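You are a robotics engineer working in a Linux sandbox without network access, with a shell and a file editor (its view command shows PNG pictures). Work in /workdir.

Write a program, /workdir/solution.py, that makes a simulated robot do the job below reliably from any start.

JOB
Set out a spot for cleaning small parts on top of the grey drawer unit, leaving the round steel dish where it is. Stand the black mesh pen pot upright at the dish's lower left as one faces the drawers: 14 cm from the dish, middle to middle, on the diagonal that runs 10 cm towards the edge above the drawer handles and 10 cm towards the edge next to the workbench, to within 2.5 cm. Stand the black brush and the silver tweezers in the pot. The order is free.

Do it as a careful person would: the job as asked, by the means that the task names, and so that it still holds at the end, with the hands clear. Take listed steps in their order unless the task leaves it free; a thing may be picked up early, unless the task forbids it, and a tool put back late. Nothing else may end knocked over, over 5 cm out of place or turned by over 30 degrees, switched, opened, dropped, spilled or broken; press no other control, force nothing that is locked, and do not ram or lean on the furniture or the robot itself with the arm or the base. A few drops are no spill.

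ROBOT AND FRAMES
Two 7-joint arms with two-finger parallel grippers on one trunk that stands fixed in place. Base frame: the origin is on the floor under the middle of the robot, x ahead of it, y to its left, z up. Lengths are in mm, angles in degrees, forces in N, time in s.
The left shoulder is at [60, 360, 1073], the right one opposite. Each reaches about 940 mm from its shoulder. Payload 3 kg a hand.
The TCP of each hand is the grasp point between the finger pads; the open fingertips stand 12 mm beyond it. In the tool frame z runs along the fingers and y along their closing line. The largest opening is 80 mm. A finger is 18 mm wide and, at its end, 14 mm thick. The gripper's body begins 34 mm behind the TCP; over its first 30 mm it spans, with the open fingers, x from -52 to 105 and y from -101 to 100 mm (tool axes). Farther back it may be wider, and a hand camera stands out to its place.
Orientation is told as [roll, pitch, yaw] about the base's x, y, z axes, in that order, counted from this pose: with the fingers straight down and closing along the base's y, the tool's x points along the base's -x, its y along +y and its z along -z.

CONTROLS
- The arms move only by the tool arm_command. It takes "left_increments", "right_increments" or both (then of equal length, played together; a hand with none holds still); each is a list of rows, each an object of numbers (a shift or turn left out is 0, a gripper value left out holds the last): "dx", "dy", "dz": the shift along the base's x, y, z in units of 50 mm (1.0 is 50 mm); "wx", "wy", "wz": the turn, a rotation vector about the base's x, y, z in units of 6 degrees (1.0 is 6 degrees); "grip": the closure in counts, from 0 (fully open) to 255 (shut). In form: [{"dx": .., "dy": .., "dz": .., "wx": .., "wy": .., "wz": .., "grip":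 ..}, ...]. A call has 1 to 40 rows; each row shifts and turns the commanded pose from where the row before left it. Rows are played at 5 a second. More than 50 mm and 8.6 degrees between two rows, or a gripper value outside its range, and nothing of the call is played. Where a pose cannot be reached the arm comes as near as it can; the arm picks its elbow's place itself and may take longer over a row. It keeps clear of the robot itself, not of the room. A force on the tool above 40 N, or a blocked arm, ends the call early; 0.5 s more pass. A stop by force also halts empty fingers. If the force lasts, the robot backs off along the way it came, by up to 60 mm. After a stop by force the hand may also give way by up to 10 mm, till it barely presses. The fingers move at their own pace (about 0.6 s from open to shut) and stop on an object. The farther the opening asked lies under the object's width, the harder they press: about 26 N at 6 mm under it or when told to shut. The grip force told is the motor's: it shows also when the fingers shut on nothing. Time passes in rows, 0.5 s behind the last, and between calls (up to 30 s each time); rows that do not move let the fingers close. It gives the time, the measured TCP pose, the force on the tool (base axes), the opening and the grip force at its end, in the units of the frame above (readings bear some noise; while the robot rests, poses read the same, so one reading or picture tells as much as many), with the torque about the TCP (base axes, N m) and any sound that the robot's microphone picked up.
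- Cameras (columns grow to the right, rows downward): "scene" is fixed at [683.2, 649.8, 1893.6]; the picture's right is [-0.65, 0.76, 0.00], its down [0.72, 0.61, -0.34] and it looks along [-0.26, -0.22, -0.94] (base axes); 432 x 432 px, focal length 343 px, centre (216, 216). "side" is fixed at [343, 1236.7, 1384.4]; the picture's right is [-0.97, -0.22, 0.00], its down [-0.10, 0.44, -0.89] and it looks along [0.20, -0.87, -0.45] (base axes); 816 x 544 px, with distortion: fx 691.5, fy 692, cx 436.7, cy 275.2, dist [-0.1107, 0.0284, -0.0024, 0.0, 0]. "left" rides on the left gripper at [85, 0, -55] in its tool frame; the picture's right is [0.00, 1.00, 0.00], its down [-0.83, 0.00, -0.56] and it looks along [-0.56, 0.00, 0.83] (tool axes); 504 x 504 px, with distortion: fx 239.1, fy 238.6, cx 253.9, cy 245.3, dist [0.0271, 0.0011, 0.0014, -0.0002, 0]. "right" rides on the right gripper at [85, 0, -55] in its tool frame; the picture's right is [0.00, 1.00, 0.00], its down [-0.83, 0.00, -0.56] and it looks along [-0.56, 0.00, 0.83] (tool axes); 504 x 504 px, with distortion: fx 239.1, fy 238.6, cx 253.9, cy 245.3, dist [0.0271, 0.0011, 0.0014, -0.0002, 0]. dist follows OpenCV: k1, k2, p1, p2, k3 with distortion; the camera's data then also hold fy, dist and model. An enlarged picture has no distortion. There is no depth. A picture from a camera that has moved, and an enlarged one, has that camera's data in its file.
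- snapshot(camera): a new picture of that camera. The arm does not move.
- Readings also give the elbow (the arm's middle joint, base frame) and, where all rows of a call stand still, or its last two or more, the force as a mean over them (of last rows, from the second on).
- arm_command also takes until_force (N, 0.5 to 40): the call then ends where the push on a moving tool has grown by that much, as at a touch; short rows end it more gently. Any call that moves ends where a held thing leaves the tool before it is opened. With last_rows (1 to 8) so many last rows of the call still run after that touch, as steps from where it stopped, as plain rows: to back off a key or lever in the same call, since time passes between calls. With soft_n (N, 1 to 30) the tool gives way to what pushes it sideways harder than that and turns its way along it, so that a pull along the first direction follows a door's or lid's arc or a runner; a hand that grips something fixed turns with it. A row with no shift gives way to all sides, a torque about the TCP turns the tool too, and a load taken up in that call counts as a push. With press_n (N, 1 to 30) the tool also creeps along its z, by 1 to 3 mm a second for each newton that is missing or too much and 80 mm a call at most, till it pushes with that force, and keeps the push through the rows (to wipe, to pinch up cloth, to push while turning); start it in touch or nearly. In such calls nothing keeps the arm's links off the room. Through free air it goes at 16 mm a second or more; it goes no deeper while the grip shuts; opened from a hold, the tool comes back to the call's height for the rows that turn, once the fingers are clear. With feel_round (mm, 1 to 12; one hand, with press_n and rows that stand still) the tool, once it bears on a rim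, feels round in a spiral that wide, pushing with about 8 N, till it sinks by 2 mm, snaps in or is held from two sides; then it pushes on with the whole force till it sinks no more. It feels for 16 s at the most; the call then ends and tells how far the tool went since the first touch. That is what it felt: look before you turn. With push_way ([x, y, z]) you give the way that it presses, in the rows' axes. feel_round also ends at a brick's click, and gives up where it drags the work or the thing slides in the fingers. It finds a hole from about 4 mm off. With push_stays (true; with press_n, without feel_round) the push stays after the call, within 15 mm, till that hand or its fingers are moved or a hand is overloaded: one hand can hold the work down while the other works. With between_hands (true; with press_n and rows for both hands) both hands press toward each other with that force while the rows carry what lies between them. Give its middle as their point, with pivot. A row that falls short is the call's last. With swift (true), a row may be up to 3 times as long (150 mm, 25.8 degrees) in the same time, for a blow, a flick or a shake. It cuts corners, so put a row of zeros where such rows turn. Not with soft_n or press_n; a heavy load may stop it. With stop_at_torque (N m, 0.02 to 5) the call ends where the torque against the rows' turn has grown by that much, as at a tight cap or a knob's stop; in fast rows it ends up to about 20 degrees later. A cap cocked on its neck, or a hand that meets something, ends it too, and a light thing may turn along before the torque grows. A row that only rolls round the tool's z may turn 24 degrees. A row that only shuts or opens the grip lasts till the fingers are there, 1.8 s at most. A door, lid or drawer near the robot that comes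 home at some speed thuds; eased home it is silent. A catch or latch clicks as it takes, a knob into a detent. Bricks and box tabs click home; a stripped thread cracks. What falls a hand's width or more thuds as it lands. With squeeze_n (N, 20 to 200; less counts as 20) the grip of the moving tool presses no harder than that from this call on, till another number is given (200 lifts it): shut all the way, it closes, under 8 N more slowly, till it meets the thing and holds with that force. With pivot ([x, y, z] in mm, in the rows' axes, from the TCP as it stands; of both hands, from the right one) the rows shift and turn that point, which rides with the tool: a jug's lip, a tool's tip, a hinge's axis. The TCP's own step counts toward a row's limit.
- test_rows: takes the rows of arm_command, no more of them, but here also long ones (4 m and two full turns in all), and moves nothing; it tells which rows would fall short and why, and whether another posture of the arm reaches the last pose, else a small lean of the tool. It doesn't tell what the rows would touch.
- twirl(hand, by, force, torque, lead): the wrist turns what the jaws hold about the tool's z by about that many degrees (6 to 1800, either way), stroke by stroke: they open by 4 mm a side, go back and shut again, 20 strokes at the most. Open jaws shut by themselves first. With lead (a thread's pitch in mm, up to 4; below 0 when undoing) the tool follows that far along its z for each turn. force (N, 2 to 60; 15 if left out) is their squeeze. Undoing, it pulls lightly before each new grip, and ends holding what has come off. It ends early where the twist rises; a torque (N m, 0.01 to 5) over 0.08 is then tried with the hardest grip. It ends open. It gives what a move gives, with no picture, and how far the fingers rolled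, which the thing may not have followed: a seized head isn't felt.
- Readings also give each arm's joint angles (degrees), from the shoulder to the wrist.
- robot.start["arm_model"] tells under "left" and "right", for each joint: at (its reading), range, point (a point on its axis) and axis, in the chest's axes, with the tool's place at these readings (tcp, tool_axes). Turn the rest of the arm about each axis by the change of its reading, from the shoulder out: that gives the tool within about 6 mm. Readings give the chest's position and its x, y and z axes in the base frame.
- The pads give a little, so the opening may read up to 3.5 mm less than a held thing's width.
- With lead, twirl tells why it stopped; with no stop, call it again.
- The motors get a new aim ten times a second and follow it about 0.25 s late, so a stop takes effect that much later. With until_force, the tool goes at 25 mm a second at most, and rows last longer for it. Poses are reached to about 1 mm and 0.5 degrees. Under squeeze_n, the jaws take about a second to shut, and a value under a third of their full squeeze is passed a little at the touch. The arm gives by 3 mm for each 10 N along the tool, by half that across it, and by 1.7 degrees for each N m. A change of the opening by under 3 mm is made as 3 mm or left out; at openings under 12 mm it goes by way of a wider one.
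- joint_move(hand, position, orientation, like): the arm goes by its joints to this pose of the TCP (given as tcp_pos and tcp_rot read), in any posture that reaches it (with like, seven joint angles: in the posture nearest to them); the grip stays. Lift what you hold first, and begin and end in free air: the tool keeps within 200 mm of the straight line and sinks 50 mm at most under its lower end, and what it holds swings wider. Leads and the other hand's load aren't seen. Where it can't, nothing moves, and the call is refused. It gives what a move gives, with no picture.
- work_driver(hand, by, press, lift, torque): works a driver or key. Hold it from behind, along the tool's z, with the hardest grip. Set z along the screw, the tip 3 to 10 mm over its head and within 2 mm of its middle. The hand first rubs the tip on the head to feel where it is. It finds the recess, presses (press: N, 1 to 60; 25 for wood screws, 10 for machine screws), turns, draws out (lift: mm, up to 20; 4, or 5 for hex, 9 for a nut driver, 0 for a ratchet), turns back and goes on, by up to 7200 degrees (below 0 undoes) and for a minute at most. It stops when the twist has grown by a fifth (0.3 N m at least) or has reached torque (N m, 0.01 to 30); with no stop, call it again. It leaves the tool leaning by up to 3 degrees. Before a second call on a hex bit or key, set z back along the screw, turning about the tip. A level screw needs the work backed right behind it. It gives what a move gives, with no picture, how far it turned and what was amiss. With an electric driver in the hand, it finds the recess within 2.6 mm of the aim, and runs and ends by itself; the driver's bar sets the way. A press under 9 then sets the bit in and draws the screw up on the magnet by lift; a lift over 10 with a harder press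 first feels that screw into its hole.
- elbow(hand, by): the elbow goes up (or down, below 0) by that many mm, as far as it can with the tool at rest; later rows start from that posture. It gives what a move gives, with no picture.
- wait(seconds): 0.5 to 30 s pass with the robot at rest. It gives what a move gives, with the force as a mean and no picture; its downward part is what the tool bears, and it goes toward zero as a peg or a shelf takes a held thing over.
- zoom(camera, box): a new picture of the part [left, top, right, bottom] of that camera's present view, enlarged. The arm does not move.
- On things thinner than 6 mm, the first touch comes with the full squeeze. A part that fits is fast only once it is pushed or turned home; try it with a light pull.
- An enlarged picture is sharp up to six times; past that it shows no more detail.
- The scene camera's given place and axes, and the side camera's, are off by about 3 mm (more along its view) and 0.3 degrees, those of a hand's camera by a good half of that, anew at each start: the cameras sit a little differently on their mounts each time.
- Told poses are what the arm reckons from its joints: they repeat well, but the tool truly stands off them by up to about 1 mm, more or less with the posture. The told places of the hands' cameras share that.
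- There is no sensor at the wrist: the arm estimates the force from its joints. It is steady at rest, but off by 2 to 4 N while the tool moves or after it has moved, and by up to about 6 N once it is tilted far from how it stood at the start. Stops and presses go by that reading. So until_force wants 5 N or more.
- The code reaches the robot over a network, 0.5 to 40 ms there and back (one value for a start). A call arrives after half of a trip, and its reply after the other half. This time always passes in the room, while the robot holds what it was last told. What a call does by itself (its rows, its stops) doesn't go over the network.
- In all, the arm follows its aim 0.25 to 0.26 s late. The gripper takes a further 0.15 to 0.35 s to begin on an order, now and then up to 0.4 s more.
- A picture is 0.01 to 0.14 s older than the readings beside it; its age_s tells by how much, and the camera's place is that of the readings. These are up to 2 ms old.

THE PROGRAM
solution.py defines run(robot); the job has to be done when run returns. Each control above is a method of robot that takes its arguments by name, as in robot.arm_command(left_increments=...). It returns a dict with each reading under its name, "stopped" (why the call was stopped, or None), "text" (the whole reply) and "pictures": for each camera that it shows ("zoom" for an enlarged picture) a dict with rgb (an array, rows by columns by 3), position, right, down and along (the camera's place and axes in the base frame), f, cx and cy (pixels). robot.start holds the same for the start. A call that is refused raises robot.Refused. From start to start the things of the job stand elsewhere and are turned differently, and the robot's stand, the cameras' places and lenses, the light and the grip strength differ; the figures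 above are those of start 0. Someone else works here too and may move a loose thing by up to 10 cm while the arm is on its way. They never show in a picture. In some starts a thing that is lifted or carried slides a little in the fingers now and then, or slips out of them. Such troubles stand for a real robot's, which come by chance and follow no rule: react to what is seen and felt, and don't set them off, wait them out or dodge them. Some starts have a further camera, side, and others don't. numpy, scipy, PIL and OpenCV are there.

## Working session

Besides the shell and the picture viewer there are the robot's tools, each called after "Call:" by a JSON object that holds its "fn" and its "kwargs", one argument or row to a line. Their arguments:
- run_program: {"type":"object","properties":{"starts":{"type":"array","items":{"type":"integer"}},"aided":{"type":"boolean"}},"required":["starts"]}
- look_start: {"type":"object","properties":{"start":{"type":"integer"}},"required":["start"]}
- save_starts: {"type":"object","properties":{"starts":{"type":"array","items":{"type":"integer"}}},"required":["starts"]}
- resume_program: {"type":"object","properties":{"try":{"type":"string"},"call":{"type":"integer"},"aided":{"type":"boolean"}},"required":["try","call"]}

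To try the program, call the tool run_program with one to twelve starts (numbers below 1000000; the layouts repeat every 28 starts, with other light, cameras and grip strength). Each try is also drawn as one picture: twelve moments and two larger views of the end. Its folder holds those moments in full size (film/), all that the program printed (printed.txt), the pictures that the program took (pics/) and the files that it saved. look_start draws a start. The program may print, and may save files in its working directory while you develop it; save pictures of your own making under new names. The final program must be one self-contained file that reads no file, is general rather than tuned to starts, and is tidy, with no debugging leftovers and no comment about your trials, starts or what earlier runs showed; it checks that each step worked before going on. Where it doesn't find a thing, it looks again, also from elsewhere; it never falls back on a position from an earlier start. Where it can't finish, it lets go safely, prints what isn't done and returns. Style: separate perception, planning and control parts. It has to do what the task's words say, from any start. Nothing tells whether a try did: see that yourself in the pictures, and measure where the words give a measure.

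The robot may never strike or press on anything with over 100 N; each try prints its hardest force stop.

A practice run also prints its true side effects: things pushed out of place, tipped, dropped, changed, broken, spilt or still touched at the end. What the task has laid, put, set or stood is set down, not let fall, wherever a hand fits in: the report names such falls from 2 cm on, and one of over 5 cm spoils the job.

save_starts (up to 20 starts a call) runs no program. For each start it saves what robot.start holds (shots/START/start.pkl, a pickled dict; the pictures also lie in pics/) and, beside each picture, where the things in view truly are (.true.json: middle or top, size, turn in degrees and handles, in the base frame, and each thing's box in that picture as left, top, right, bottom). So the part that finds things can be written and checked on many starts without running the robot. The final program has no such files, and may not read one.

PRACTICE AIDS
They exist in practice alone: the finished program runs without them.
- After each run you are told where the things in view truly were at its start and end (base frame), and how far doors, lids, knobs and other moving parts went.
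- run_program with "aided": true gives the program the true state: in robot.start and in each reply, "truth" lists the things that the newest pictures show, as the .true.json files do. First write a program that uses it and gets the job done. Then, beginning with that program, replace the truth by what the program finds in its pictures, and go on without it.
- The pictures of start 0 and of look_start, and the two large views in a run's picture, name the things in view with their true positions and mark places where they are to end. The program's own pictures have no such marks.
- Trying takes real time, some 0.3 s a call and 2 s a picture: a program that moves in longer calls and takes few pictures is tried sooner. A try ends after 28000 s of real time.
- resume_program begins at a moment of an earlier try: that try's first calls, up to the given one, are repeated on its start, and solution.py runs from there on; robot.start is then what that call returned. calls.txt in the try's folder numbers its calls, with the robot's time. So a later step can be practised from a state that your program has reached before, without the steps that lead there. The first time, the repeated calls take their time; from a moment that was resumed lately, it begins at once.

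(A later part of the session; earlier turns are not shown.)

```bash
cd /workdir && cat src/1_see.py
```

```text
# ------------------------------------------------------------------------------------------
# Perception. Scores run from 0 (nothing there) to about 1 (a perfect match).
# ------------------------------------------------------------------------------------------

STICK_Z = TOP_Z + 4.0
ENOUGH = {DISH: 0.5, POT: 0.5, TWEEZERS: 0.5, BRUSH: 0.6}   # from which a thing counts as found
EDGES = {TWEEZERS: 0.035, BRUSH: 0.08}                      # the same for a held stick's edges
FAINT = 0.38                # worth a closer look, and enough where a thing is expected
SURE = 0.65                 # ends a search
CLOSE = 30.0                # the reach of a search round a known place
ROUND_DISH = 70.0           # the same for a stick that touches the dish
MOUTH_STEP = 0.5            # fine enough for the tweezers' blades seen on edge
STICK_AREA = 60.0           # a stick put into the pot changes more of its mouth than this
AROUND = direction(np.arange(0.0, 360, 10))


@dataclass
class Find:
    """A thing's place as one picture shows it, and how well the picture matches."""
    place: object
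    score: float

    def above(self, score):
        return self.place if self.score > score else None


class View:
    """One picture as the logarithm of its brightness; NaN stands for what is not seen."""

    def __init__(self, picture, offset=0.0):
        self.position = np.array(picture["position"], float) + offset
        self.axes = np.array([picture[axis] for axis in ("right", "down", "along")], float)
        self.focal = np.array([picture["f"], picture.get("fy", picture["f"])])
        self.middle = np.array([picture["cx"], picture["cy"]]) - 0.5
        self.lens = picture.get("dist", np.zeros(5))
        self.light = np.log(np.asarray(picture["rgb"], np.float32).mean(axis=2) + 8)

    def project(self, points):
        x, y, depth = np.moveaxis((points - self.position) @ self.axes.T, -1, 0)
        depth = np.where(np.hypot(x, y) < 2.5 * depth, depth, np.nan)
        x, y = x / depth, y / depth
        k1, k2, p1, p2, k3 = self.lens
        r2 = x * x + y * y
        radial = 1 + r2 * (k1 + r2 * (k2 + r2 * k3))
        bent = [x * radial + 2 * p1 * x * y + p2 * (r2 + 2 * x * x),
                y * radial + p1 * (r2 + 2 * y * y) + 2 * p2 * x * y]
        return np.stack(bent, axis=-1) * self.focal + self.middle

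    def without(self, outlines):
        """The picture less what lies in or behind the hulls of these sets of points."""
        mask = np.zeros(self.light.shape, np.uint8)
        for outline in outlines:
            pixels = self.project(outline)
            pixels = pixels[np.isfinite(pixels[:, 0])]
            if len(pixels) > 2:
                cv2.fillConvexPoly(mask, cv2.convexHull(np.round(pixels).astype(np.int32)), 1)
        view = copy(self)
        view.light = np.where(cv2.dilate(mask, disc(5)) > 0, np.nan, self.light)
        return view

    def sample(self, points):
        pixels = np.nan_to_num(self.project(points), nan=-9.0)
        return ndimage.map_coordinates(self.light, [pixels[..., 1], pixels[..., 0]],
                                       order=1, cval=np.nan)


class Layer:
    """A feature image and the points of a pattern (x along its heading) where it is high or low."""

    def __init__(self, feature, high, low, weight=1.0):
        self.soft, self.sharp = (cv2.GaussianBlur(feature.astype(np.float32), (0, 0), blur)
                                 for blur in (1.0, 0.5))
        self.points = np.vstack([high, low])
        self.weights = weight * np.repeat([1 / len(high), -1 / len(low)], [len(high), len(low)])

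    def turned(self, heading):
        return self.points @ direction(np.array([heading, heading + 90]))[:, :2]

    def response(self, heading, step):
        indices = np.round(self.turned(heading) / step).astype(int)
        half = np.abs(indices).max(axis=0)
        kernel = np.zeros(2 * half + 1, np.float32)
        np.add.at(kernel, tuple((indices + half).T), self.weights)
        return cv2.filter2D(self.soft, -1, kernel, borderType=cv2.BORDER_REPLICATE)


class Patch:
    """A square grid on a level plane, to which pictures are rectified."""

    def __init__(self, centre, half, step, z):
        self.step, self.z = step, z
        self.origin = np.asarray(centre, float)[:2] - half
        self.size = int(2 * half / step) + 1
        self.cells = self.grid(np.arange(self.size))

    def grid(self, indices):
        return self.origin + self.step * np.stack(np.meshgrid(indices, indices, indexing="ij"), -1)

    def rectify(self, view):
        fine = view.sample(at_height(self.grid(np.arange(2 * self.size) / 2 - 0.25), self.z))
        return fine.reshape(self.size, 2, self.size, 2).mean(axis=(1, 3))

    def read(self, image, points):
        indices = np.moveaxis((points - self.origin) / self.step, -1, 0)
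        return ndimage.map_coordinates(image, indices, order=1, mode="nearest")

    def match(self, layers, headings, allowed, tries=6):
        """The place [x, y, heading] where the layers' pattern fits best."""
        peaks = []
        for heading in headings:
            response = sum(layer.response(heading, self.step) for layer in layers)
            response = np.where(allowed(heading), response, -1)
            best = np.unravel_index(response.argmax(), response.shape)
            peaks.append((response[best], *self.cells[best], heading))

        def misfit(place):
            return -sum(self.read(layer.sharp, place[:2] + layer.turned(place[2])) @ layer.weights
                        for layer in layers)

        spread = np.vstack([np.zeros(3), np.diag([2 * self.step, 2 * self.step, 1.5])])
        fits = [optimize.minimize(misfit, peak[1:], method="Nelder-Mead",
                                  options={"initial_simplex": peak[1:] + spread, "xatol": 0.1})
                for peak in np.array(sorted(peaks, reverse=True)[:tries])]
        best = min(fits, key=lambda fit: fit.fun)
        return Find(best.x, -best.fun)


def filled(image, value):
    return np.where(np.isnan(image), value, image).astype(np.float32)


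def mirrored(xs, ys):
    xs, ys = np.broadcast_arrays(xs, ys)
    return np.vstack([np.column_stack([xs, side * ys]) for side in (-1, 1)])


def disc(diameter):
    return cv2.getStructuringElement(cv2.MORPH_ELLIPSE, (diameter, diameter))


# -- the unit's top and the bench ----------------------------------------------------------

def top_outline(margin):
    """Points along the three edges of the top that stand out against the floor."""
    depth, width = TOP_HALF
    across = np.arange(5.0, width - 10, 10)
    return np.vstack([mirrored(np.arange(10 - depth, depth - 5, 10), width + margin),
                      mirrored(depth + margin, across)])


def top_edges(patch, views):
    """The top is brighter than what lies beyond its front and sides; its back meets the wall."""
    total, count = np.zeros((2, patch.size, patch.size), np.float32)
    for view in views:
        light = patch.rectify(view)
        seen = np.isfinite(light).astype(np.float32)
        near = [cv2.GaussianBlur(image, (0, 0), 3.0) for image in (filled(light, 0), seen)]
        total += np.clip(filled(light - near[0] / np.maximum(near[1], 1e-3), 0) / 0.12, -0.5, 0.5)
        count += seen
    return [Layer(total / np.maximum(count, 1), top_outline(-7.0), top_outline(7.0))]


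def find_top(views):
    """The top as all the views show it, then fitted to the first, in which things are sought."""
    patch = Patch((550.0, 0.0), 950.0, 5.0, TOP_Z)
    rough = patch.match(top_edges(patch, views), np.arange(0.0, 360, 2),
                        lambda heading: patch.cells @ direction(heading)[:2] < TOP_HALF[0] / 2)
    fine = patch.match(top_edges(patch, views[:1]), rough.place[2] + np.arange(-1, 2),
                       lambda _: distance(patch.cells, rough.place) < CLOSE)
    place = (fine if fine.score > SURE else rough).place
    return Find(Top(place[:2], place[2]), rough.score)


def map_gear(view, top):
    """The distance from equipment on the bench: wherever no bare bench is seen, cables apart."""
    patch = Patch((0.0, 0.0), 900.0, 6.0, TOP_Z)
    light = view.sample(at_height(top.base(patch.cells), TOP_Z))
    front, left = np.moveaxis(patch.cells, -1, 0)
    level = np.nanmedian(light[(np.abs(patch.cells) < TOP_HALF).all(axis=-1)])
    taken = (left > TOP_HALF[1] + 55) & (front < TOP_HALF[0] + 200) & ~(light > level - 0.35)
    taken = ndimage.binary_opening(taken, disc(7))
    distances = patch.step * (ndimage.distance_transform_edt(~taken)
                              - ndimage.distance_transform_edt(taken))
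    return lambda local: patch.read(distances, local)


# -- the round things ----------------------------------------------------------------------

def ring_contrast(view, centres, bright, dark, full):
    """For each centre and bearing: how much brighter one circle (radius, z) is than another."""
    axes = at_height(centres, 0)[:, None]
    light = [view.sample(axes + radius * AROUND + np.multiply.outer(z, UP))
             for radius, z in (bright, dark)]
    return np.clip((light[0] - light[1]) / full, -0.6, 1)


def pot_contrast(view, centres, blur):
    """The pot's foot and rim, each darker than what is seen just outside it."""
    facing = (view.position[:2] - centres) @ AROUND[:, :2].T > POT.radius
    foot_z, rim_z = np.where(facing, TOP_Z + 1, POT_BAND_Z), POT.rim_z - 2
    foot = (POT.radius + blur, foot_z), (POT.radius - blur, foot_z)
    rim = (POT.radius + blur + 1, rim_z), (POT.radius - 1.5, rim_z)
    return np.hstack([ring_contrast(view, centres, *edge, 0.45) for edge in (foot, rim)])


def dish_contrast(view, centres, blur):
    """The dish's wall, darker than its floor and than the top beside its rim."""
    floor = (DISH_FLOOR_RADIUS - blur, TOP_Z + 2), (DISH_FLOOR_RADIUS + blur, TOP_Z + 4)
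    rim = (DISH.radius + blur, DISH.rim_z), (DISH.radius - blur, DISH.rim_z)
    return np.hstack([ring_contrast(view, centres, *edge, 0.3) for edge in (floor, rim)])


def find_round(view, contrast, top, near, reach, least_seen=0.7):
    """The middle of a round thing, searched from coarse to fine."""
    for step, blur in ((5.0, 4.0), (1.0, 2.5)):
        centres = Patch(near, reach, step, TOP_Z).cells.reshape(-1, 2)
        values = contrast(view, centres, blur)
        seen = np.maximum(np.isfinite(values).sum(axis=1), least_seen * values.shape[1])
        scores = np.where(top.inset(centres) > 0, np.nansum(values, axis=1) / seen, 0)
        best = scores >= scores.max() - 0.02 * (step == 1)
        near, reach = centres[best].mean(axis=0), 7.0
    return Find(near, scores.max())


# -- the sticks ----------------------------------------------------------------------------

def tweezers_layers(light, seen, on_top):
    """Two blades that part from the joint, often bright, with a shadow between them."""
    xs, beyond = np.arange(-59.0, 56, 2), np.arange(63.0, 73, 2)
    gap = np.interp(xs, [-63, 9, 60], [0.5, 4.4, 4.0])
    ridges = np.clip(cv2.morphologyEx(light, cv2.MORPH_TOPHAT, disc(5)) / 0.1, 0, 1)
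    shadow = np.clip(cv2.morphologyEx(light, cv2.MORPH_BLACKHAT, disc(17)) / 0.3, 0, 1)
    between = np.vstack([mirrored(xs, 0.0), mirrored(xs, np.maximum(gap - 2.5, 0))])
    ends = [mirrored(-beyond - 4, y) for y in (0.5, 1.5)]
    ends += [mirrored(beyond - 4, y) for y in (0.5, 4)]
    return [Layer(np.where(seen, ridges, 0.2), mirrored(xs, gap),
                  np.vstack([mirrored(xs, gap + 3), mirrored(xs[gap > 3], 0.5)]), 0.6),
            Layer(np.where(on_top, shadow, 0.3), between,
                  np.vstack([mirrored(xs, gap + 6), *ends]), 0.6)]


def bar_layers(feature, on_top):
    """A bar of a stick's size in which the feature is high."""
    xs, beyond = np.arange(-61.0, 62, 2), np.array([-70.0, -67, -64.5, 64.5, 67, 70])
    around = [mirrored(xs, y) for y in (8.5, 11.5)] + [mirrored(beyond, y) for y in (1, 2.5, 4)]
    return [Layer(np.where(on_top, np.clip(feature, 0, 1), 0.5),
                  np.vstack([mirrored(xs, y) for y in (1.5, 4)]), np.vstack(around))]


def match_stick(patch, light, kind, inset, allowed):
    """The place [x, y, heading] of a stick's shape in a rectified picture."""
    seen = np.isfinite(light)
    if not (seen & allowed).any():
        return Find(np.zeros(3), 0.0)
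    nearest = ndimage.distance_transform_edt(~seen, return_distances=False, return_indices=True)
    light, on_top = light[tuple(nearest)].astype(np.float32), seen & (inset > 0)
    match = partial(patch.match, allowed=lambda _: allowed)
    if kind is BRUSH:
        dark = cv2.morphologyEx(light, cv2.MORPH_BLACKHAT, disc(27)) / 0.8
        return match(bar_layers(dark, on_top), np.arange(0.0, 180, 6))
    best = match(tweezers_layers(light, seen, on_top), np.arange(0.0, 360, 4))
    if best.score < 0.63:                   # lying flat, they show only as a bar of fine detail
        fine, coarse = (cv2.GaussianBlur(light, (0, 0), blur) for blur in (0.7, 2.0))
        flat = match(bar_layers(np.abs(fine - coarse) / 0.045, seen & (inset > 6)),
                     np.arange(0.0, 180, 4))
        best = max(best, flat, key=lambda found: found.score)
    return best


def find_stick(view, kind, top, near, reach):
    """The tweezers or the brush, lying with its middle within reach of a point."""
    patch = Patch(near, reach + 80, 1.0, STICK_Z)
    inset = top.inset(patch.cells)
    allowed = (inset > 0) & (np.abs(patch.cells - near).max(axis=-1) <= reach)
    best = match_stick(patch, patch.rectify(view), kind, inset, allowed)
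    centre, heading = best.place[:2], best.place[2]
    if kind is BRUSH and best.score > 0:
        return Find(oriented_brush(view, top, centre, heading), best.score)
    return Find(Stick.lying(kind, centre, heading), best.score)


def oriented_brush(view, top, centre, heading):
    """The brush with its tufted end as the head, placed by the end of its flat handle."""
    along, across = np.arange(-110.0, 110.1, 0.5), np.arange(-12.0, 12.1, 0.5)
    points = at_height(centre, STICK_Z) + along[:, None, None] * direction(heading) \
        + across[:, None] * direction(heading + 90)
    light = view.sample(points)
    soft = ndimage.gaussian_filter(light, 1.2)
    rough = np.minimum(np.abs(np.roll(soft, 2, 0) - np.roll(soft, -3, 0)), 0.2)
    rough = rough[:, np.abs(across) < 7].mean(axis=1) + 0.004
    tufts = np.nan_to_num(np.log(rough / np.median(rough[np.abs(along) < 20]) / 1.6))
    if (tufts * np.sign(along))[(np.abs(along) > 30) & (np.abs(along) < 57)].sum() > 0:
        heading, light, points = heading + 180, light[::-1], points[::-1]
    handle = light[:, np.abs(across) < 3].mean(axis=1)
    rise = np.nan_to_num(np.roll(handle, -3) - np.roll(handle, 3))
    rise[(along < 45) | (along > 106) | (top.inset(points[:, 0]) < -6)] = 0
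    shift = along[rise.argmax()] - BRUSH.length / 2 if rise.max() > 0.35 else 0.0
    return Stick.lying(BRUSH, centre + shift * direction(heading)[:2], heading)


def edge_strength(view, start, end, across):
    """How clearly a pair of edges, one rising and one falling, runs beside a line."""
    points = np.linspace(start, end, 20)[:, None] + np.arange(-11, 11.1, 0.5)[:, None] * across
    light = view.sample(points)
    slope = np.median(light[:, 2:] - light[:, :-2], axis=0)
    return min(slope.max(), -slope.min())


def dish_patch(dish):
    return Patch(dish, 165.0, 1.0, PROPPED_Z)


def find_on_dish(view, empty, kind, world):
    """A stick in, across or against the dish, in what differs from a picture of the dish alone."""
    patch = dish_patch(world.dish)
    best = match_stick(patch, patch.rectify(view) - empty, kind, world.top.inset(patch.cells),
                       distance(patch.cells, world.dish) < DISH.radius + 35)
    ray = at_height(best.place, PROPPED_Z) - view.position
    stick = Stick.lying(kind, view.position + ray * (STICK_Z - view.position[2]) / ray[2],
                        best.place[2])
    if np.linalg.norm(stick.offset_from(world.dish)) < DISH_FLOOR_RADIUS:   # it cannot lie flat
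        stick = Stick.lying(kind, best.place, best.place[2], PROPPED_Z)
    return Find(stick, best.score)


def mouth_picture(view, pot):
    """What is seen through the pot's mouth, against the brightness of the top around it."""
    patch = Patch(pot, 60.0, MOUTH_STEP, POT.rim_z)
    light, radius = ndimage.gaussian_filter(patch.rectify(view), 1.2), distance(patch.cells, pot)
    return np.where(radius < POT.radius + 2, light - np.nanmedian(light[radius > 50]), np.nan)


def changed_area(before, after):
    """The area of the pot's mouth that has turned clearly brighter or darker, at the best fit."""
    high = ndimage.maximum_filter(filled(before, 9), 5) + 0.1
    low = ndimage.minimum_filter(filled(before, -9), 5) - 0.1
    overlays = (np.roll(after, by, (0, 1)) for by in product(range(-4, 5), repeat=2))
    return min(((light > high) | (light < low)).sum() for light in overlays) * MOUTH_STEP ** 2


# -- any of the things ---------------------------------------------------------------------

def find_thing(view, thing, world, near, reach):
    """The best match for a thing whose middle lies within reach of a point."""
    if thing in KINDS:
        return find_stick(view.without(world.outlines(thing)), thing, world.top, near, reach)
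    return find_round(view, pot_contrast if thing is POT else dish_contrast, world.top, near, reach)


def scan(zoom, thing, world, last, enough):
    """The best match for a thing on the whole top, or at its last place, and the view of it."""
    sure, top = max(SURE, enough), world.top
    areas = [] if last is None else [(middle_of(last), CLOSE, enough)]
    if thing in KINDS:
        areas += [(top.base(spot), 135.0, sure) for spot in product((200, 0, -200), (0, 175, -175))]
    else:
        areas += [(top.centre, 400.0, sure)]
    results = []
    for centre, reach, final in areas:
        found = find_thing(zoom(*centre, reach), thing, world, centre, reach)
        if found.score > FAINT and distance(middle_of(found.place), centre) > CLOSE / 2:
            centre, reach = middle_of(found.place), CLOSE
            found = find_thing(zoom(*centre, reach), thing, world, centre, reach)
        results.append((found, zoom(*centre, reach)))
        if found.score > final:
            break
    return max(results, key=lambda result: result[0].score)


class Eyes:
    """Takes the pictures, and keeps what is known of the things up to date."""

    def __init__(self, body):
        self.body = body
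        self.scene = View(body.robot.start["pictures"]["scene"])
        self.offset = np.zeros(3)           # the scene camera's error, as a hand camera shows it
        self.aligned = False                # whether the pot, the surest mark, has shown that error
        self.from_afar = set()              # the things that the scene camera measured last
        self.mouth = None
        self.empty_dish = None

    def view(self, picture, offset=0.0):
        arms = self.body.arms().values()
        return View(picture, offset).without([part for arm in arms for part in arm.outlines()])

    def snapshot(self, camera):
        return self.view(self.body.snapshot(camera), self.offset * (camera == "scene"))

    def zoom(self, centre, reach):
        """The scene camera's enlarged view of things whose middle is within reach of a point."""
        bounds = np.vstack([ring(centre, reach + 75, TOP_Z), ring(centre, reach + 45, POT.rim_z)])
        pixels, limits = self.scene.project(bounds - self.offset), self.scene.light.shape[::-1]
        size = int(min(np.ptp(pixels, axis=0).max(), *limits))
        corner = np.clip((pixels.min(axis=0) + pixels.max(axis=0) - size) / 2, 0,
                         np.subtract(limits, size)).astype(int)
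        return self.view(self.body.zoom("scene", [*corner, *(corner + size)]), self.offset)

    def find_room(self, views):
        """The top and the bench's equipment in these views, the first from above; or None."""
        top = find_top(views).above(FAINT)
        return top and World(top, map_gear(views[0], top))

    def survey(self, world, wanted):
        """Finds things from above, each with the score it needs, and tells which it could not."""
        zoom = cache(lambda x, y, reach: self.zoom((x, y), reach))
        known = {thing: world.places.pop(thing) for thing in wanted if thing in world.places}
        for thing, enough in wanted.items():
            last = known.get(thing)
            found, view = scan(zoom, thing, world, last, enough)
            place = found.above(enough)
            if place is None:
                continue
            if thing is POT:
                self.mouth = mouth_picture(view, place)
            elif thing is DISH and self.empty_dish is None:
                self.empty_dish = dish_patch(place).rectify(self.zoom(place, ROUND_DISH))
            elif thing in KINDS and last and distance(place.centre, last.centre) < CLOSE / 2:
                place = place.pointing_like(last)
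            world.places[thing] = place
        missing = [thing for thing in wanted if thing not in world.places]
        self.from_afar = self.from_afar.union(wanted).difference(missing)
        return missing

    def search_dish(self, world, kind):
        """Tells whether a stick is found on the dish or against it."""
        view = self.zoom(world.dish, ROUND_DISH).without(world.outlines(DISH))
        place = find_on_dish(view, self.empty_dish, kind, world).above(FAINT)
        if place is not None:
            world.places[kind] = place
        return place is not None

    def search(self, side, world, wanted, spot):
        """Finds the things round a spot with a hand camera, and tells which it could not."""
        view = self.snapshot(side)
        for thing, enough in wanted.items():
            place = find_thing(view, thing, world, spot, 190.0).above(enough)
            if place is not None:
                world.places[thing] = place
        return [thing for thing in wanted if thing not in world.places]

    def refine(self, side, world, thing, doubted):
        """Measures a thing from close by, and tells whether it is still where it was.

        A small shift, or one that persists after a new survey, is the scene camera's error.
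        """
        view, known = self.snapshot(side), world.places[thing]
        points = known.points(20, 5.0) if thing in KINDS else ring(known, thing.radius, TOP_Z)
        seen = np.isfinite(view.without(world.outlines(thing)).sample(points))
        if seen.mean() < 0.8 or thing in KINDS and known.propped:
            return True
        place = find_thing(view, thing, world, middle_of(known), CLOSE).above(FAINT)
        if place is None:
            return False
        turn = 0.0
        if thing in KINDS:
            place = place.pointing_like(known)
            turn = abs(wrap(place.heading - known.heading))
            if not seen[[0, -1]].all():     # with an end out of sight, lengthwise it is a guess
                lengthwise = (place.centre - known.centre) @ known.axis[:2]
                place += -np.clip(lengthwise, -20, 20) * known.axis
        shift = middle_of(place) - middle_of(known)
        first = thing in self.from_afar
        stayed = np.linalg.norm(shift) < (CLOSE if first and doubted else 16) and turn < 8
        if stayed and first and (thing is POT or not self.aligned):
            self.align(world, shift)
            self.aligned = thing is POT
        self.from_afar.discard(thing)
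        world.places[thing] = place
        return stayed

    def align(self, world, shift):
        """Brings what the scene camera shows into line with the hand cameras."""
        self.offset = self.offset + at_height(shift, 0)
        world.top = replace(world.top, centre=world.top.centre + shift)
        world.places = {thing: place + shift for thing, place in world.places.items()}

    def sees_foot(self, side, kind, load):
        """Whether the held stick's lower end is seen where the grip should have put it."""
        view, pose = View(self.body.snapshot(side)), self.body.pose(side)
        start, end = to_base(pose, load[[-3, -2], :3])
        return edge_strength(view, start, end, tool_axes(pose)[:, 1]) > EDGES[kind]

    def rim_below(self, side, world):
        """The pot's middle, from as much of its rim as a hand over its mouth can see; or None."""
        found = find_round(self.snapshot(side), pot_contrast, world.top, world.pot, 10.0, 0.15)
        return found.above(ENOUGH[POT])

    def glance(self, world, thing):
        """Measures a thing anew with the scene camera, if the arms leave it in sight."""
        near = middle_of(world.places[thing])
        place = find_thing(self.zoom(near, 110.0), thing, world, near, 110.0).above(ENOUGH[thing])
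        if place is not None:
            world.places[thing] = place
```

```bash
cd /workdir && ./build.sh dev && awk 'length>100{print FILENAME": "FNR": "length}' src/0_head.py src/1_see.py src/2_plan.py src/3_control.py; python unused.py; sed -n 95,120p runs/032_start224/calls.txt | cut -c1-160; grep -n "STEP\|S1[0-9]" runs/032_start224/log.txt | cut -c1-200 | tail -20
```

```text
unused def __add__
95 111.9 s zoom
96 113.8 s zoom
97 115.6 s zoom
98 117.5 s zoom
99 119.2 s zoom
100 121.0 s zoom
101 122.8 s zoom
102 125.7 s test_rows
103 129.8 s arm_command
104 129.9 s snapshot
105 131.2 s arm_command
106 131.2 s snapshot
107 134.0 s arm_command
108 134.1 s snapshot
109 135.3 s arm_command
110 136.4 s test_rows
111 137.5 s arm_command
112 145.0 s arm_command
113 145.1 s snapshot
114 146.0 s arm_command
115 146.0 s snapshot
116 146.7 s arm_command
117 151.3 s arm_command
118 152.7 s arm_command
119 153.8 s arm_command
120 153.9 s test_rows
53: STEP move_pot [[427.0, 377.0]]
73: STEP survey []
87: STEP lay_handier ['tweezers', '', '']
104: STEP survey []
105: plans S10 24 [('l', 0.37), ('l', 0.73), ('l', 0.87), ('l', 0.92)] -> ([0], None) cpu 20.1
116: plans S11 2 [('l', 0.31), ('l', 0.56)] -> ([0], Pinch(along=16.0, pitch=35.0, flipped=False, opening=36.0, tilt=0.0, aside=0.0)) cpu 22.5
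117: STEP stand_in_pot ['tweezers', '']
128: plans S12 72 [('l', 1.57), ('l', 1.66), ('l', 1.73), ('l', 1.74)] -> ([0], None) cpu 25.0
140: STEP survey []
141: plans S13 24 [('l', 0.33), ('l', 0.42), ('l', 0.72), ('l', 0.77)] -> ([0], None) cpu 25.2
168: plans S14 1 [('l', 1.44)] -> ([0], Pinch(along=16.0, pitch=25.0, flipped=False, opening=36.0, tilt=0.0, aside=0.0)) cpu 42.9
169: STEP stand_in_pot ['brush', '']
180: plans S15 78 [('l', 3.85), ('l', 3.87), ('l', 3.88), ('l', 3.9)] -> ([0], None) cpu 44.5
192: STEP survey []
193: plans S16 24 [('l', 0.72), ('l', 1.09), ('l', 1.2), ('l', 1.28)] -> ([0], None) cpu 44.6
220: STEP move_pot [[425.0, 376.0]]
221: plans S17 2 [('l', 0.52), ('l', 0.86)] -> ([0], RimGrip(around=np.float64(20.0), depth=8.0, flipped=False, opening=30.0)) cpu 48.9
234: plans S18 6 [('l', 0.11), ('l', 0.25), ('l', 0.26), ('l', 0.37)] -> ([0], None) cpu 49.2
240: STEP survey []
241: plans S19 24 [('l', 0.25), ('l', 0.33), ('l', 0.64), ('l', 0.69)] -> ([0], None) cpu 49.3
```

```bash
cd /workdir && cat src/2_plan.py
```

```text
# ------------------------------------------------------------------------------------------
# Planning. Costs under 1 are comfortable, and an infinite cost rules a path out.
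# ------------------------------------------------------------------------------------------

PARK = {"left": make_pose([330, 380, 1180], 0), "right": make_pose([330, -380, 1180], 0)}
TRAVEL_Z, CARRY_Z = TOP_Z + 210.0, TOP_Z + 60.0
HOVER = 75.0                # height over a grip from which the hand camera first checks it
STICK_OPENINGS = (36.0, 24.0)
RIM_OPENING = 30.0
RAKE_OPENING = 50.0
TIP_GAP = 1.8               # between the fingertips and the top when gripping a lying thing
EASY_REACH = 760.0          # from a shoulder, for a hand with its fingers straight down
DOUBTFUL = 20.0             # the cost of a path that the arm's model cannot follow
NO_LOAD = np.zeros((0, 4))


@dataclass
class Plan:
    """A way to a first pose of work (route), the poses of the work, and the posture after it."""
    side: str
    route: np.ndarray
    work: np.ndarray
    joints: np.ndarray
    cost: float
    choice: object = None

    @property
    def waypoints(self):
        return np.vstack([self.route, self.work])


@dataclass(frozen=True)
class Pinch:
    """A grip on a lying stick, this far from its head."""
    along: float
    pitch: float
    flipped: bool = False
    opening: float = STICK_OPENINGS[0]
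    tilt: float = 0.0
    aside: float = 0.0                      # the hand's offset along its closing line

    def pose(self, stick):
        yaw, spot = stick.heading + 180 * (not self.flipped), stick.head + self.along * stick.axis
        pose = lowered(make_pose(spot, yaw, self.pitch, self.tilt), self.opening)
        across = direction(yaw + 90)
        off_line = (to_base(pose, FINGERTIPS).mean(axis=0) - spot) @ across - self.aside
        return shifted(pose, stick.propped * (DISH_FLOOR_Z - TOP_Z) * UP - off_line * across)


@dataclass(frozen=True)
class Rake:
    """The open fingertips beside a lying stick, to draw it away across its length."""
    towards: float                          # counted from the stick's heading
    behind: float
    pitch: float
    flipped: bool
    opening: float = RAKE_OPENING

    def way(self, stick):
        return direction(stick.heading + self.towards)

    def pose(self, stick):
        spot = at_height(stick.centre, TOP_Z) - self.behind * self.way(stick)
        yaw = stick.heading + self.towards + 180 * self.flipped
        return lowered(holding_pose(FINGERTIPS.mean(axis=0), spot, yaw, self.pitch), self.opening)


@dataclass(frozen=True)
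class RimGrip:
    """A grip on the pot's wall from above, at this bearing from its middle."""
    around: float
    depth: float
    flipped: bool
    opening: float = RIM_OPENING

    def pose(self, pot):
        position = at_height(pot, POT.rim_z - self.depth) + POT_WALL_RADIUS * direction(self.around)
        return make_pose(position, self.around + (90 if self.flipped else -90))


def lowered(pose, opening):
    """The pose at the height where the open fingertips just clear the top."""
    corners = np.vstack([FINGERTIPS + [0, side * (opening / 2 + 14), 0] for side in (-1, 1)])
    return shifted(pose, UP * (TOP_Z + TIP_GAP - to_base(pose, corners)[:, 2].min()))


def shortfall(value, wanted, needed):
    """A cost that is 0 from the wanted value up, 1 at the needed one and infinite below."""
    share = np.clip((wanted - value) / (wanted - needed), 0, 1)
    return np.where(value < needed, np.inf, share ** 2)


def subdivide(paths, shift, turn):
    """The poses along straight legs between waypoints, no more than a shift and a turn apart."""
    legs = []
    for start, end in zip(np.moveaxis(paths[..., :-1, :], -2, 0),
                          np.moveaxis(paths[..., 1:, :], -2, 0)):
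        span = end - start
        count = max(np.linalg.norm(span[..., :3], axis=-1).max() / shift,
                    np.linalg.norm(span[..., 3:], axis=-1).max() / turn, 1)
        shares = np.linspace(0, 1, int(np.ceil(count)) + 1)[1:, None]
        legs.append(start[..., None, :] + shares * span[..., None, :])
    return np.concatenate(legs, axis=-2)


def column_distance(beside, above):
    """Distance from an upright solid, given how far points lie beside it and above it."""
    return np.where((beside > 0) & (above > 0), np.hypot(beside, above), np.maximum(beside, above))


def room_distance(world, points):
    """Distance of points from the walls behind and beside the unit, and the bench's equipment."""
    local = world.top.local(points)
    walls = (local + TOP_HALF + [BACK_GAP, SIDE_GAP]).min(axis=-1)
    gear = column_distance(world.gear(local), points[..., 2] - BENCH_GEAR_Z)
    return np.minimum(walls, gear) - world.margin


def things_distance(world, points, ignore=()):
    """Distance of points from the things on the top."""
    z = points[..., 2]
    gaps = [np.full(z.shape, 1e3)]
    if world.dish is not None:
        radius = distance(points, world.dish)
        wall = np.maximum(radius - DISH.radius, DISH_FLOOR_RADIUS - radius)
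        gaps.append(column_distance(wall, z - DISH.rim_z))
    if world.pot is not None and POT not in ignore:
        wall = np.abs(distance(points, world.pot) - POT_WALL_RADIUS) - 2.0
        gaps.append(column_distance(wall, z - POT.rim_z))
        gaps += [segment_distance(points, stick.head, stick.foot) - stick.kind.width / 2
                 for stick in world.standing if stick.kind not in ignore]
    for stick in world.lying:
        if stick.kind not in ignore:
            beside = segment_distance(points[..., :2], stick.head[:2], stick.foot[:2])
            gaps.append(column_distance(beside - stick.kind.width / 2,
                                        z - TOP_Z - stick.kind.height))
    return np.min(gaps, axis=0)


def stick_load(pose, stick):
    """Balls in the tool frame that cover a stick gripped at this pose, from head to foot."""
    points = to_tool(pose, stick.points(13))
    return np.column_stack([points, np.full(len(points), stick.kind.width / 2)])


def pot_load(pose, pot):
    """Balls in the tool frame that cover the foot of the pot gripped at this pose."""
    points = to_tool(pose, ring(pot, POT.radius - 4, TOP_Z + 4, 12))
    return np.column_stack([points, np.full(len(points), 4.0)])


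def way_out(stick, dish):
    """The level move that draws a stick from under the dish's flared rim."""
    offset = stick.offset_from(dish)
    gap = max(np.linalg.norm(offset), 1.0)
    return offset / gap * max(DISH.radius + stick.kind.width - gap, 0) * (not stick.propped)


def holding_pose(point, place, yaw, pitch):
    """The pose of this orientation that brings a point of the tool frame to a place."""
    pose = make_pose(place, yaw, pitch)
    return shifted(pose, -tool_axes(pose) @ point)


def settled(kind, pose, load, pot):
    """How a stick let go at this pose comes to lean across the pot, relative to the pot."""
    ends = to_base(pose, load[[0, -1], :3]) - at_height(pot, 0)
    rest, foot = (at_height(direction(bearing(end - other / 2)) * (POT_WALL_RADIUS - 5), z)
                  for end, other, z in zip(ends, ends[::-1], (POT.rim_z, POT_FLOOR_Z)))
    return Stick(kind, foot + kind.length * (rest - foot) / np.linalg.norm(rest - foot), foot)


class Planner:
    """Chooses among candidate poses the ones that an arm reaches with the most room to spare.

    Some variety in the costs makes it choose differently after a step has failed repeatedly.
    """

    def __init__(self, world, arms, variety=0.0):
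        self.world, self.arms, self.variety = world, arms, variety
        self.random = np.random.default_rng(int(100 * variety))

    def supposing(self, places):
        """A planner for the case that things stand at these places."""
        return Planner(replace(self.world, places={**self.world.places, **places}), self.arms)

    def after(self, plan):
        """A planner for the moment at which this plan has been carried out."""
        arm = replace(self.arms[plan.side], pose=plan.work[-1], joints=plan.joints)
        return Planner(self.world, {**self.arms, plan.side: arm})

    # -- rating ------------------------------------------------------------------------

    def hand_cost(self, poses, opening, load=NO_LOAD, ignore=()):
        """How closely the hand and its load pass the room and the things, for each path."""
        balls = np.vstack([HAND_BALLS, finger_balls(opening), load])
        points = to_base(poses, balls[:, :3])
        room = (room_distance(self.world, points) - balls[:, 3]).min(axis=(-1, -2))
        things = (things_distance(self.world, points, ignore) - balls[:, 3]).min(axis=(-1, -2))
        floor = (points[..., 2] - balls[:, 3])[..., :len(HAND_BALLS)].min(axis=(-1, -2)) - TOP_Z
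        return 2 * shortfall(room, 55, 8) + 2 * shortfall(things, 14, 2) + shortfall(floor, 12, 4)

    def catches_more(self, thing, poses, opening):
        """For each pose, whether fingers that shut there would catch more than the thing."""
        between = np.array(list(product((-9, 0, 9), np.linspace(-0.5, 0.5, 7) * opening, (-8, 8))))
        return things_distance(self.world, to_base(poses, between), (thing,)).min(axis=-1) < 2

    def arm_cost(self, side, poses, ignore=()):
        """How near the arm comes to its limits, the room and the other arm; its last posture.

        Each path is rated together with the rise by which the hand will leave its end.
        """
        arm, last = self.arms[side], poses.shape[1] - 1
        other = next(state for name, state in self.arms.items() if name != side).balls()
        rise = np.maximum(TRAVEL_Z - poses[:, last:, 2:3], 0) * UP
        poses = np.hstack([poses, *(shifted(poses[:, last:], rise * part) for part in (0.5, 1))])
        joints, axes = np.tile(arm.joints, (len(poses), 1)), tool_axes(poses)
        postures, misses, links = [], [], []
        for i in range(poses.shape[1]):
            joints, miss, centres = arm.chain.follow(joints, poses[:, i, :3], axes[:, i])
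            postures.append(joints)
            misses.append(miss)
            links.append(centres[:, :MOVING_LINKS])
        postures, links = np.stack(postures, 1), np.stack(links, 1)
        low, high = arm.chain.limits.T
        slack = np.minimum(postures - low, high - postures).min(axis=(1, 2))
        reach = shortfall(slack, 20, 3) + 2 * shortfall(postures[..., 3].min(axis=1), 70, 36)
        reach = np.where(np.max(misses, axis=0) > 3, DOUBTFUL, np.minimum(reach, DOUBTFUL))
        radii = LINK_RADII[:MOVING_LINKS]
        room = np.minimum.reduce([room_distance(self.world, links), links[..., 2] - TOP_Z,
                                  things_distance(self.world, links, ignore)])
        room = (room - radii).min(axis=(1, 2))
        moving = np.concatenate([links, to_base(poses, np.outer([-80, -250], UP))], axis=2)
        apart = np.linalg.norm(moving[..., None, :] - other[:, :3], axis=-1) - other[:, 3]
        apart = (apart.min(axis=3) - np.append(radii, [110, 60])).min(axis=(1, 2))
        travel = np.abs(np.diff(postures, axis=1)).sum(axis=(1, 2))
        closeness = 2 * shortfall(room, 60, 15) + np.minimum(shortfall(apart, 100, 15), DOUBTFUL)
        return reach + travel / 1000 + closeness, postures[:, last]

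    def route_cost(self, route, opening, load, ignore):
        """The hand's cost on a route, and what a held stick risks if it falls or swings down."""
        poses = subdivide(route, 20, 8)
        away = np.linalg.norm(poses[:, :3] - route[0, :3], axis=1) > 25
        poses = np.vstack([poses[away], route[-1]])
        cost = self.hand_cost(poses, opening, load, ignore)
        if len(load):
            points = to_base(poses, load[:, :3])
            middle, height = points.mean(axis=1), points[..., 2].min(axis=1) - TOP_Z
            spread = 40 + np.clip(height, 0, None) / 3
            edge = np.clip(1 - self.world.top.inset(middle) / spread, 0, 3)
            dish = np.clip(1 - (distance(middle, self.world.dish) - DISH.radius) / spread, 0, 1.5)
            cost += shortfall(height.min(), 20, 2) + (edge + dish / 2 + height / 400).sum() / 8
            hanging_z = poses[:, 2] - np.linalg.norm(load[-1, :3]) - 10
            gap = column_distance(distance(poses, self.world.pot) - POT.radius,
                                  hanging_z - POT.rim_z).min()
            cost += 2 * max(1 - gap / 40, 0) ** 2
        return cost

    def routes(self, side, targets, loaded):
        """Ways from the present pose to the targets, turning either way round, with indices."""
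        start, shoulder = self.arms[side].pose, self.arms[side].chain.shoulder
        hub = shoulder + 480 * direction(bearing(self.world.top.centre - shoulder[:2]))
        found = []
        for index, target in enumerate(targets):
            change = wrap(target[3] - start[3])
            for turn in [change] + [change - 360 * np.sign(change)] * int(abs(change) > 30):
                end = np.array([*target[:3], start[3] + turn, *target[4:]])
                ways = []
                for height in (TRAVEL_Z, CARRY_Z)[:1 + loaded]:
                    rise, over = (shifted(p, UP * max(height - p[2], 0)) for p in (start, end))
                    ways.append([start, *np.linspace(rise, over, 4), end])
                    if height == TRAVEL_Z:
                        via = at_height(hub, (rise[2] + over[2]) / 2)
                        ways.append([start, rise, [*via, *start[3:]], [*via, *end[3:]], over, end])
                    else:
                        stops = (end[:3] - 90 * direction(end[3]), (start[:3] + end[:3]) / 2,
                                 (start[:3] + at_height(self.world.top.centre, 0)) / 2)
                        ways += [[start, rise, [*stop[:2], rise[2], end[3], *start[4:]],
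                                  [*stop[:2], *over[2:]], over, end] for stop in stops]
                if distance(start, end) < 120 and abs(turn) < 45:
                    ways.append(np.linspace(start, end, 6))
                found += [(index, np.array(way)) for way in ways]
        return np.array([i for i, _ in found]), np.array([way for _, way in found])

    def choose(self, sides, works, costs, opening, load=NO_LOAD, ignore=(), limit=DOUBTFUL,
               choices=None, batch=32):
        """Plans for the candidate works (each some poses in a row), the best first."""
        works = np.array(works, float)
        if len(works) == 0:
            return []
        dense = subdivide(np.concatenate([works[:, :1], works], axis=1), 20, 10)
        costs = costs + self.hand_cost(dense, opening, load, ignore)
        costs += self.variety * self.random.random(len(costs))
        ranked = [i for i in np.argsort(costs, kind="stable") if np.isfinite(costs[i])]
        plans = []
        for first in range(0, len(ranked), batch):
            chosen = np.array(ranked[first:first + batch])
            for side in sides:
                which, routes = self.routes(side, works[chosen, 0], len(load) > 0)
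< truncated lines 300-306 >
...i in np.argsort(total)[:24 + 12 * len(load)]:
                    if total[i] < limit:
                        cost = total[i] + self.route_cost(routes[i], opening, load, ignore)
                        plans.append(Plan(side, routes[i, 1:], tails[i], joints[i], cost,
                                          choices and choices[which[i]]))
            plans = sorted((plan for plan in plans if plan.cost < limit), key=lambda p: p.cost)
            if plans and plans[0].cost < costs[chosen[-1]] + (2.5 if len(load) else 0.8):
                break
        return plans

    def picks(self, thing, grips, costs, sequel):
        """Plans for grips on a thing, rated together with the best of what has to follow."""
        place, rated = self.world.places[thing], []
        for opening in {grip.opening for grip in grips}:
            some = [i for i, grip in enumerate(grips) if grip.opening == opening]
            poses = np.array([grips[i].pose(place) for i in some])
            works = np.stack([shifted(poses, UP * HOVER), poses], axis=1)
            own = np.where(self.catches_more(thing, poses, opening), np.inf, np.array(costs)[some])
            rated += [plan for side in SIDES for plan in self.choose(
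                [side], works, own, opening, ignore={thing} - {POT},
                choices=[grips[i] for i in some])]
        rated.sort(key=lambda plan: plan.cost)
        plans, tried = [], Counter()
        for plan in rated:
            if tried[plan.side, plan.choice] or tried[plan.side] >= 2 + 3 * (not plans):
                continue
            if plans and plan.cost > rated[0].cost + 1.5:
                break
            tried.update([plan.side, (plan.side, plan.choice)])
            following = sequel(self.after(plan), plan) if sequel else [plan]
            if following:
                plans.append((plan.cost + following[0].cost / 2, plan))
        return [plan for _, plan in sorted(plans, key=lambda pair: pair[0])]

    # -- moves -------------------------------------------------------------------------

    def park(self, side):
        """Ways to where an arm waits: high up if that is over the top, to let the other arm in.

        Waiting further ahead, or coming from ahead, keeps the elbow from swinging out.
        """
        works, costs = [], []
        for lead, ahead, inwards in product((0, 150), (0, 50, 120), (0, 55, 140)):
            spot = shifted(PARK[side], [ahead, -inwards * np.sign(PARK[side][1]), 0])
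            spot = shifted(spot, UP * 200 * (self.world.top.inset(spot) > 0))
            works.append([shifted(spot, [lead, 0, 0]), spot])
            costs.append(lead / 500 + (ahead + inwards) / 100)
        return self.choose([side], works, np.array(costs), self.arms[side].opening, limit=np.inf)

    def step_back(self, side):
        """Short moves for an arm that has no way to where it waits: up, or else towards there."""
        arm = self.arms[side]
        ends = [shifted(arm.pose, UP * 70)]
        back = shifted(arm.pose, 140 * direction(bearing(PARK[side] - arm.pose)))
        if np.isfinite(self.route_cost(np.array([arm.pose, back]), arm.opening, NO_LOAD, ())):
            ends.append(back)
        return [Plan(side, end[None], end[None], arm.joints, 0.0) for end in ends]

    def look(self, spot, height=300.0):
        """Poses that give a hand camera a view of this spot from nearly above."""
        works, costs = [], []
        for yaw, pitch, back in product(np.arange(-180.0, 180, 30), (25.0, 10.0, -10.0), (0, 15)):
            slant = np.radians(25.0 - pitch + back)
            eye = at_height(spot, TOP_Z + height) + direction(yaw) * height * np.tan(slant)
            works.append([holding_pose(HAND_CAMERA, eye, yaw + 180, pitch)])
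            costs.append(2 * slant)
        return self.choose(SIDES, works, np.array(costs), STICK_OPENINGS[0])

    # -- the pot -----------------------------------------------------------------------

    def pot_pick(self, target):
        """Grips on the pot's rim from which the same arm can also set it down at the target."""
        def carry(planner, plan):
            return planner.pot_carry(plan.side, pot_load(plan.work[-1], self.world.pot), target)

        depth = 8.0 if self.world.potted else 16.0
        grips = [RimGrip(around, depth, flipped)
                 for around, flipped in product(np.arange(0.0, 360, 20), (False, True))]
        return self.picks(POT, grips, np.zeros(len(grips)), carry)

    def pot_carry(self, side, load, target):
        """Low ways for the held pot to the target, round or else over what lies between."""
        start, middle = self.arms[side].pose, load[:, :3].mean(axis=0)
        here = at_height(to_base(start, middle[None])[0], TOP_Z + 4)
        there = at_height(target, TOP_Z + 4)
        across = direction(bearing(there - here) + 90)
        paths, costs = [], []
        for turn, lift, aside in product(np.arange(-150.0, 151, 30), (12.0, 28.0, 42.0),
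                                         (0, -60, 60, -120, 120, -180, 180)):
            via = (here + there) / 2 + aside * across
            if aside and self.world.top.inset(via) < POT.radius + 10:
                continue
            spots = [(here + UP * lift, 0), (via + UP * lift, turn / 2),
                     (there + UP * lift, turn), (there, turn)]
            paths.append([start] + [holding_pose(middle, spot, start[3] + by, 0)
                                    for spot, by in spots])
            costs.append(abs(turn) / 300 + abs(aside) / 300 + (lift - 12) / 15)
        paths = np.array(paths)
        total, joints = self.arm_cost(side, subdivide(paths, 60, 15), (POT,))
        total += costs + self.hand_cost(subdivide(paths[:, 1:], 15, 8), 0.0, load, (POT,))
        return [Plan(side, paths[i, 1:4], paths[i, 3:], joints[i], total[i])
                for i in np.argsort(total)[:6] if total[i] < DOUBTFUL]

    def spare_spot(self):
        """A free spot near the pot where it is out of the way."""
        world = self.world
        spots = world.top.base(list(product(range(-100, 221, 20), range(-180, 181, 20))))
        gaps = [distance(spots[:, None], stick.points()).min(axis=1) for stick in world.lying]
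        room = np.min(gaps + [distance(spots, world.dish) + 60], axis=0)
        return spots[np.argmax(np.minimum(room, 200) - distance(spots, world.pot) / 10)]

    # -- the sticks --------------------------------------------------------------------

    def head_pick(self, kind):
        """Slanted grips on a stick's head, from which the same hand can stand it in the pot."""
        def insert(planner, plan):
            return planner.insertions(plan.side, kind,
                                      stick_load(plan.work[-1], self.world.places[kind]))

        if self.world.places[kind].propped:
            return []
        grips = [Pinch(kind.grip_at, pitch) for pitch in (35.0, 40.0, 30.0, 25.0)]
        return self.picks(kind, grips, [abs(grip.pitch - 35) / 20 for grip in grips], insert)

    def any_pick(self, kind, places=None):
        """Any grips on a stick; with places, those from which it can be laid at one of them."""
        def lay(planner, plan):
            load = stick_load(plan.work[-1], self.world.places[kind])
            return planner.lay_down(plan.side, kind, load, places)

        propped = self.world.places[kind].propped
        from_end = 38.0 if propped else 14.0
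        grips = [Pinch(*option) for option in product(
            np.linspace(from_end, kind.length - from_end, 5), (0.0, -15.0, 15.0, 30.0, 42.0),
            (False, True), STICK_OPENINGS)]
        if not propped:                     # by its very end, with a finger close beside it
            grips += [Pinch(along, pitch, flipped, STICK_OPENINGS[1], aside=aside)
                      for along, pitch, flipped, aside in product(
                          (4.0, kind.length - 4), (0.0, -15.0, 15.0), (False, True), (-3, 0, 3))]
        if kind is BRUSH and not propped:   # its head is tall enough for a hand leaning across it
            grips += [Pinch(kind.grip_at, pitch, flipped, STICK_OPENINGS[1], tilt)
                      for pitch, flipped, tilt in product(
                          (0.0, -15.0, 15.0, 30.0), (False, True), (-20.0, -12.0, 12.0, 20.0))]
        off_middle = np.abs([grip.along - kind.length / 2 for grip in grips])
        costs = [abs(grip.pitch) / 100 + abs(grip.tilt) / 20 + abs(grip.aside) / 6
                 + (STICK_OPENINGS[0] - grip.opening) / 15 for grip in grips]
        costs += off_middle / 150 + (off_middle > kind.length / 2 - 10)
        return self.picks(kind, grips, costs, None if places is None else lay)

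    def rake_start(self, kind):
        """Places for the fingertips from which a stick that cannot be gripped is drawn free."""
        stick = self.world.places[kind]

        def stroke(planner, plan):
            return planner.rake(plan.side, kind, plan.choice)

        ways = [way for way in (90.0, -90.0) if not stick.propped and self.rake_lengths(stick, way)]
        rakes = [Rake(*option) for option in product(
            ways, (34.0, 22.0), (0.0, -20.0, 20.0, -32.0, 32.0, -42.0, 42.0), (False, True))]
        costs = [self.hand_cost(rake.pose(stick)[None], RAKE_OPENING) + abs(rake.pitch) / 100
                 for rake in rakes]
        return self.picks(kind, rakes, costs, stroke)

    def rake_lengths(self, stick, towards):
        """Lengths by which a stick may be drawn sideways, with the cost of where it then lies."""
        def stretch(place):
            return min(distance(place.centre, arm.chain.shoulder) for arm in self.arms.values())

        world, ignore, costs = self.world, (stick.kind,), {}
        least = min(things_distance(world, stick.points(), ignore).min() - 1, 20)
        for length in np.arange(20.0, 131, 10):
            moved = stick + length * direction(stick.heading + towards)
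            if things_distance(world, moved.points(), ignore).min() < least \
                    or stretch(moved) > max(stretch(stick), EASY_REACH):
                break
            grips = np.array([Pinch(along, 0.0, flipped).pose(moved)
                              for along, flipped in product((20, 60, 100), (False, True))])
            cost = self.hand_cost(grips[:, None], STICK_OPENINGS[0], ignore=ignore).min() \
                + shortfall(world.top.inset(moved.points()).min(), 60, 0) \
                + max(stretch(moved) - EASY_REACH, 0) / 50 + abs(length - 50) / 100
            if np.isfinite(cost):
                costs[length] = float(cost)
        return costs

    def rake(self, side, kind, rake):
        """Strokes that draw the stick from where the fingertips stand, the best first."""
        start, stick, plans = self.arms[side].pose, self.world.places[kind], []
        for length, cost in self.rake_lengths(stick, rake.towards).items():
            end = shifted(start, (length + rake.behind - 14) * rake.way(stick))
            path = subdivide(np.array([[start, end]]), 15, 8)
            strain, joints = self.arm_cost(side, path, (kind,))
            cost += strain[0] + self.hand_cost(path, RAKE_OPENING, ignore=(kind,))[0]
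            if cost < DOUBTFUL:
                plans.append(Plan(side, start[None], end[None], joints[0], cost,
                                  stick + length * rake.way(stick)))
        return sorted(plans, key=lambda plan: plan.cost)

    def in_the_way(self, stick):
        """Whether the pot cannot be set at its goal, or would keep the hands from this stick."""
        if distance(stick.points(), self.world.goal).min() < POT.radius + 20:
            return True
        plans = self.supposing({POT: self.world.goal}).any_pick(stick.kind)
        return not plans or plans[0].cost > 2.5

    def handy_places(self, kind):
        """Free places for a stick at which its head is easy to take, each with a cost."""
        world, later = self.world, self.supposing({POT: self.world.goal})
        spots = world.top.base(list(product(range(-150, 201, 50), range(-150, 151, 50))))
        sticks = [Stick.lying(kind, spot, aim) for spot, aim in product(spots, range(0, 360, 30))]
        sticks = [s for s in sticks if distance(s.points(), world.goal).min() > POT.radius + 45]
        grips = np.array([Pinch(kind.grip_at, 35.0).pose(stick) for stick in sticks])
        wrists = to_base(grips, np.array([[0, 0, -200.0]]))[:, 0]
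        stretch = np.min([np.abs(distance(wrists, arm.chain.shoulder) - 480)
                          for arm in self.arms.values()], axis=0)
        tight = later.hand_cost(grips[:, None], STICK_OPENINGS[0], ignore=(kind,))
        costs = stretch / 150 + 3 * tight
        best = np.argsort(costs)[:160]
        strain = np.full(len(best), np.inf)
        for side in SIDES:
            which, routes = self.routes(side, grips[best], False)
            paths = subdivide(routes, 110, 25)
            np.minimum.at(strain, which, later.arm_cost(side, paths, (kind,))[0])
        return [(sticks[i], cost) for i, cost in zip(best, costs[best] + strain) if cost < 3]

    def lay_down(self, side, kind, load, places):
        """Ways to lay the held stick at one of these places."""
        grip, middle = self.arms[side].pose, load[:, :3].mean(axis=0)
        rest_z = max(to_base(lowered(grip, 0.0), middle[None])[0, 2], LYING_Z)
        heading = bearing(tool_axes(grip) @ (load[-1, :3] - load[0, :3]))
        ends = np.array([holding_pose(middle, at_height(stick.centre, rest_z),
                                      grip[3] + stick.heading - heading, grip[5])
                         for stick, _ in places]).reshape(-1, 6)
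        works = np.stack([shifted(ends, UP * 40), ends], axis=1)
        costs = [cost for _, cost in places] + distance(ends, grip) / 600
        return self.choose([side], works, costs, STICK_OPENINGS[0], load, (kind,))

    def insertions(self, side, kind, load):
        """Ways to slide the held stick into the pot until its foot is on the pot's floor."""
        world, foot = self.world, load[-1, :3]
        axis = (foot - load[0, :3]) / np.linalg.norm(foot - load[0, :3])
        upright = -np.degrees(np.arctan2(axis[0], axis[2]))
        spots = product((0.0, -10.0, 10.0), (0.0, -16.0, 16.0)) if world.potted else [(0.0, 0.0)]
        works, costs = [], []
        for yaw, lean, (along, aside) in product(range(-180, 180, 15), (18.0, 10.0, 26.0), spots):
            middle = at_height(world.pot, 0) + along * direction(yaw) + aside * direction(yaw + 90)
            stops = ((5.0, POT.rim_z + 52), (5.0, POT.rim_z + 14),
                     (48 * np.tan(np.radians(lean)), POT_FLOOR_Z + 5))
            track = [middle - back * direction(yaw) + z * UP for back, z in stops]
            works.append([holding_pose(foot, point, yaw, upright + lean) for point in track])
            costs.append(abs(lean - 18) / 30 + np.hypot(along, aside) / 60)
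        return self.choose([side], works, np.array(costs), kind.release, load, (kind,))
```

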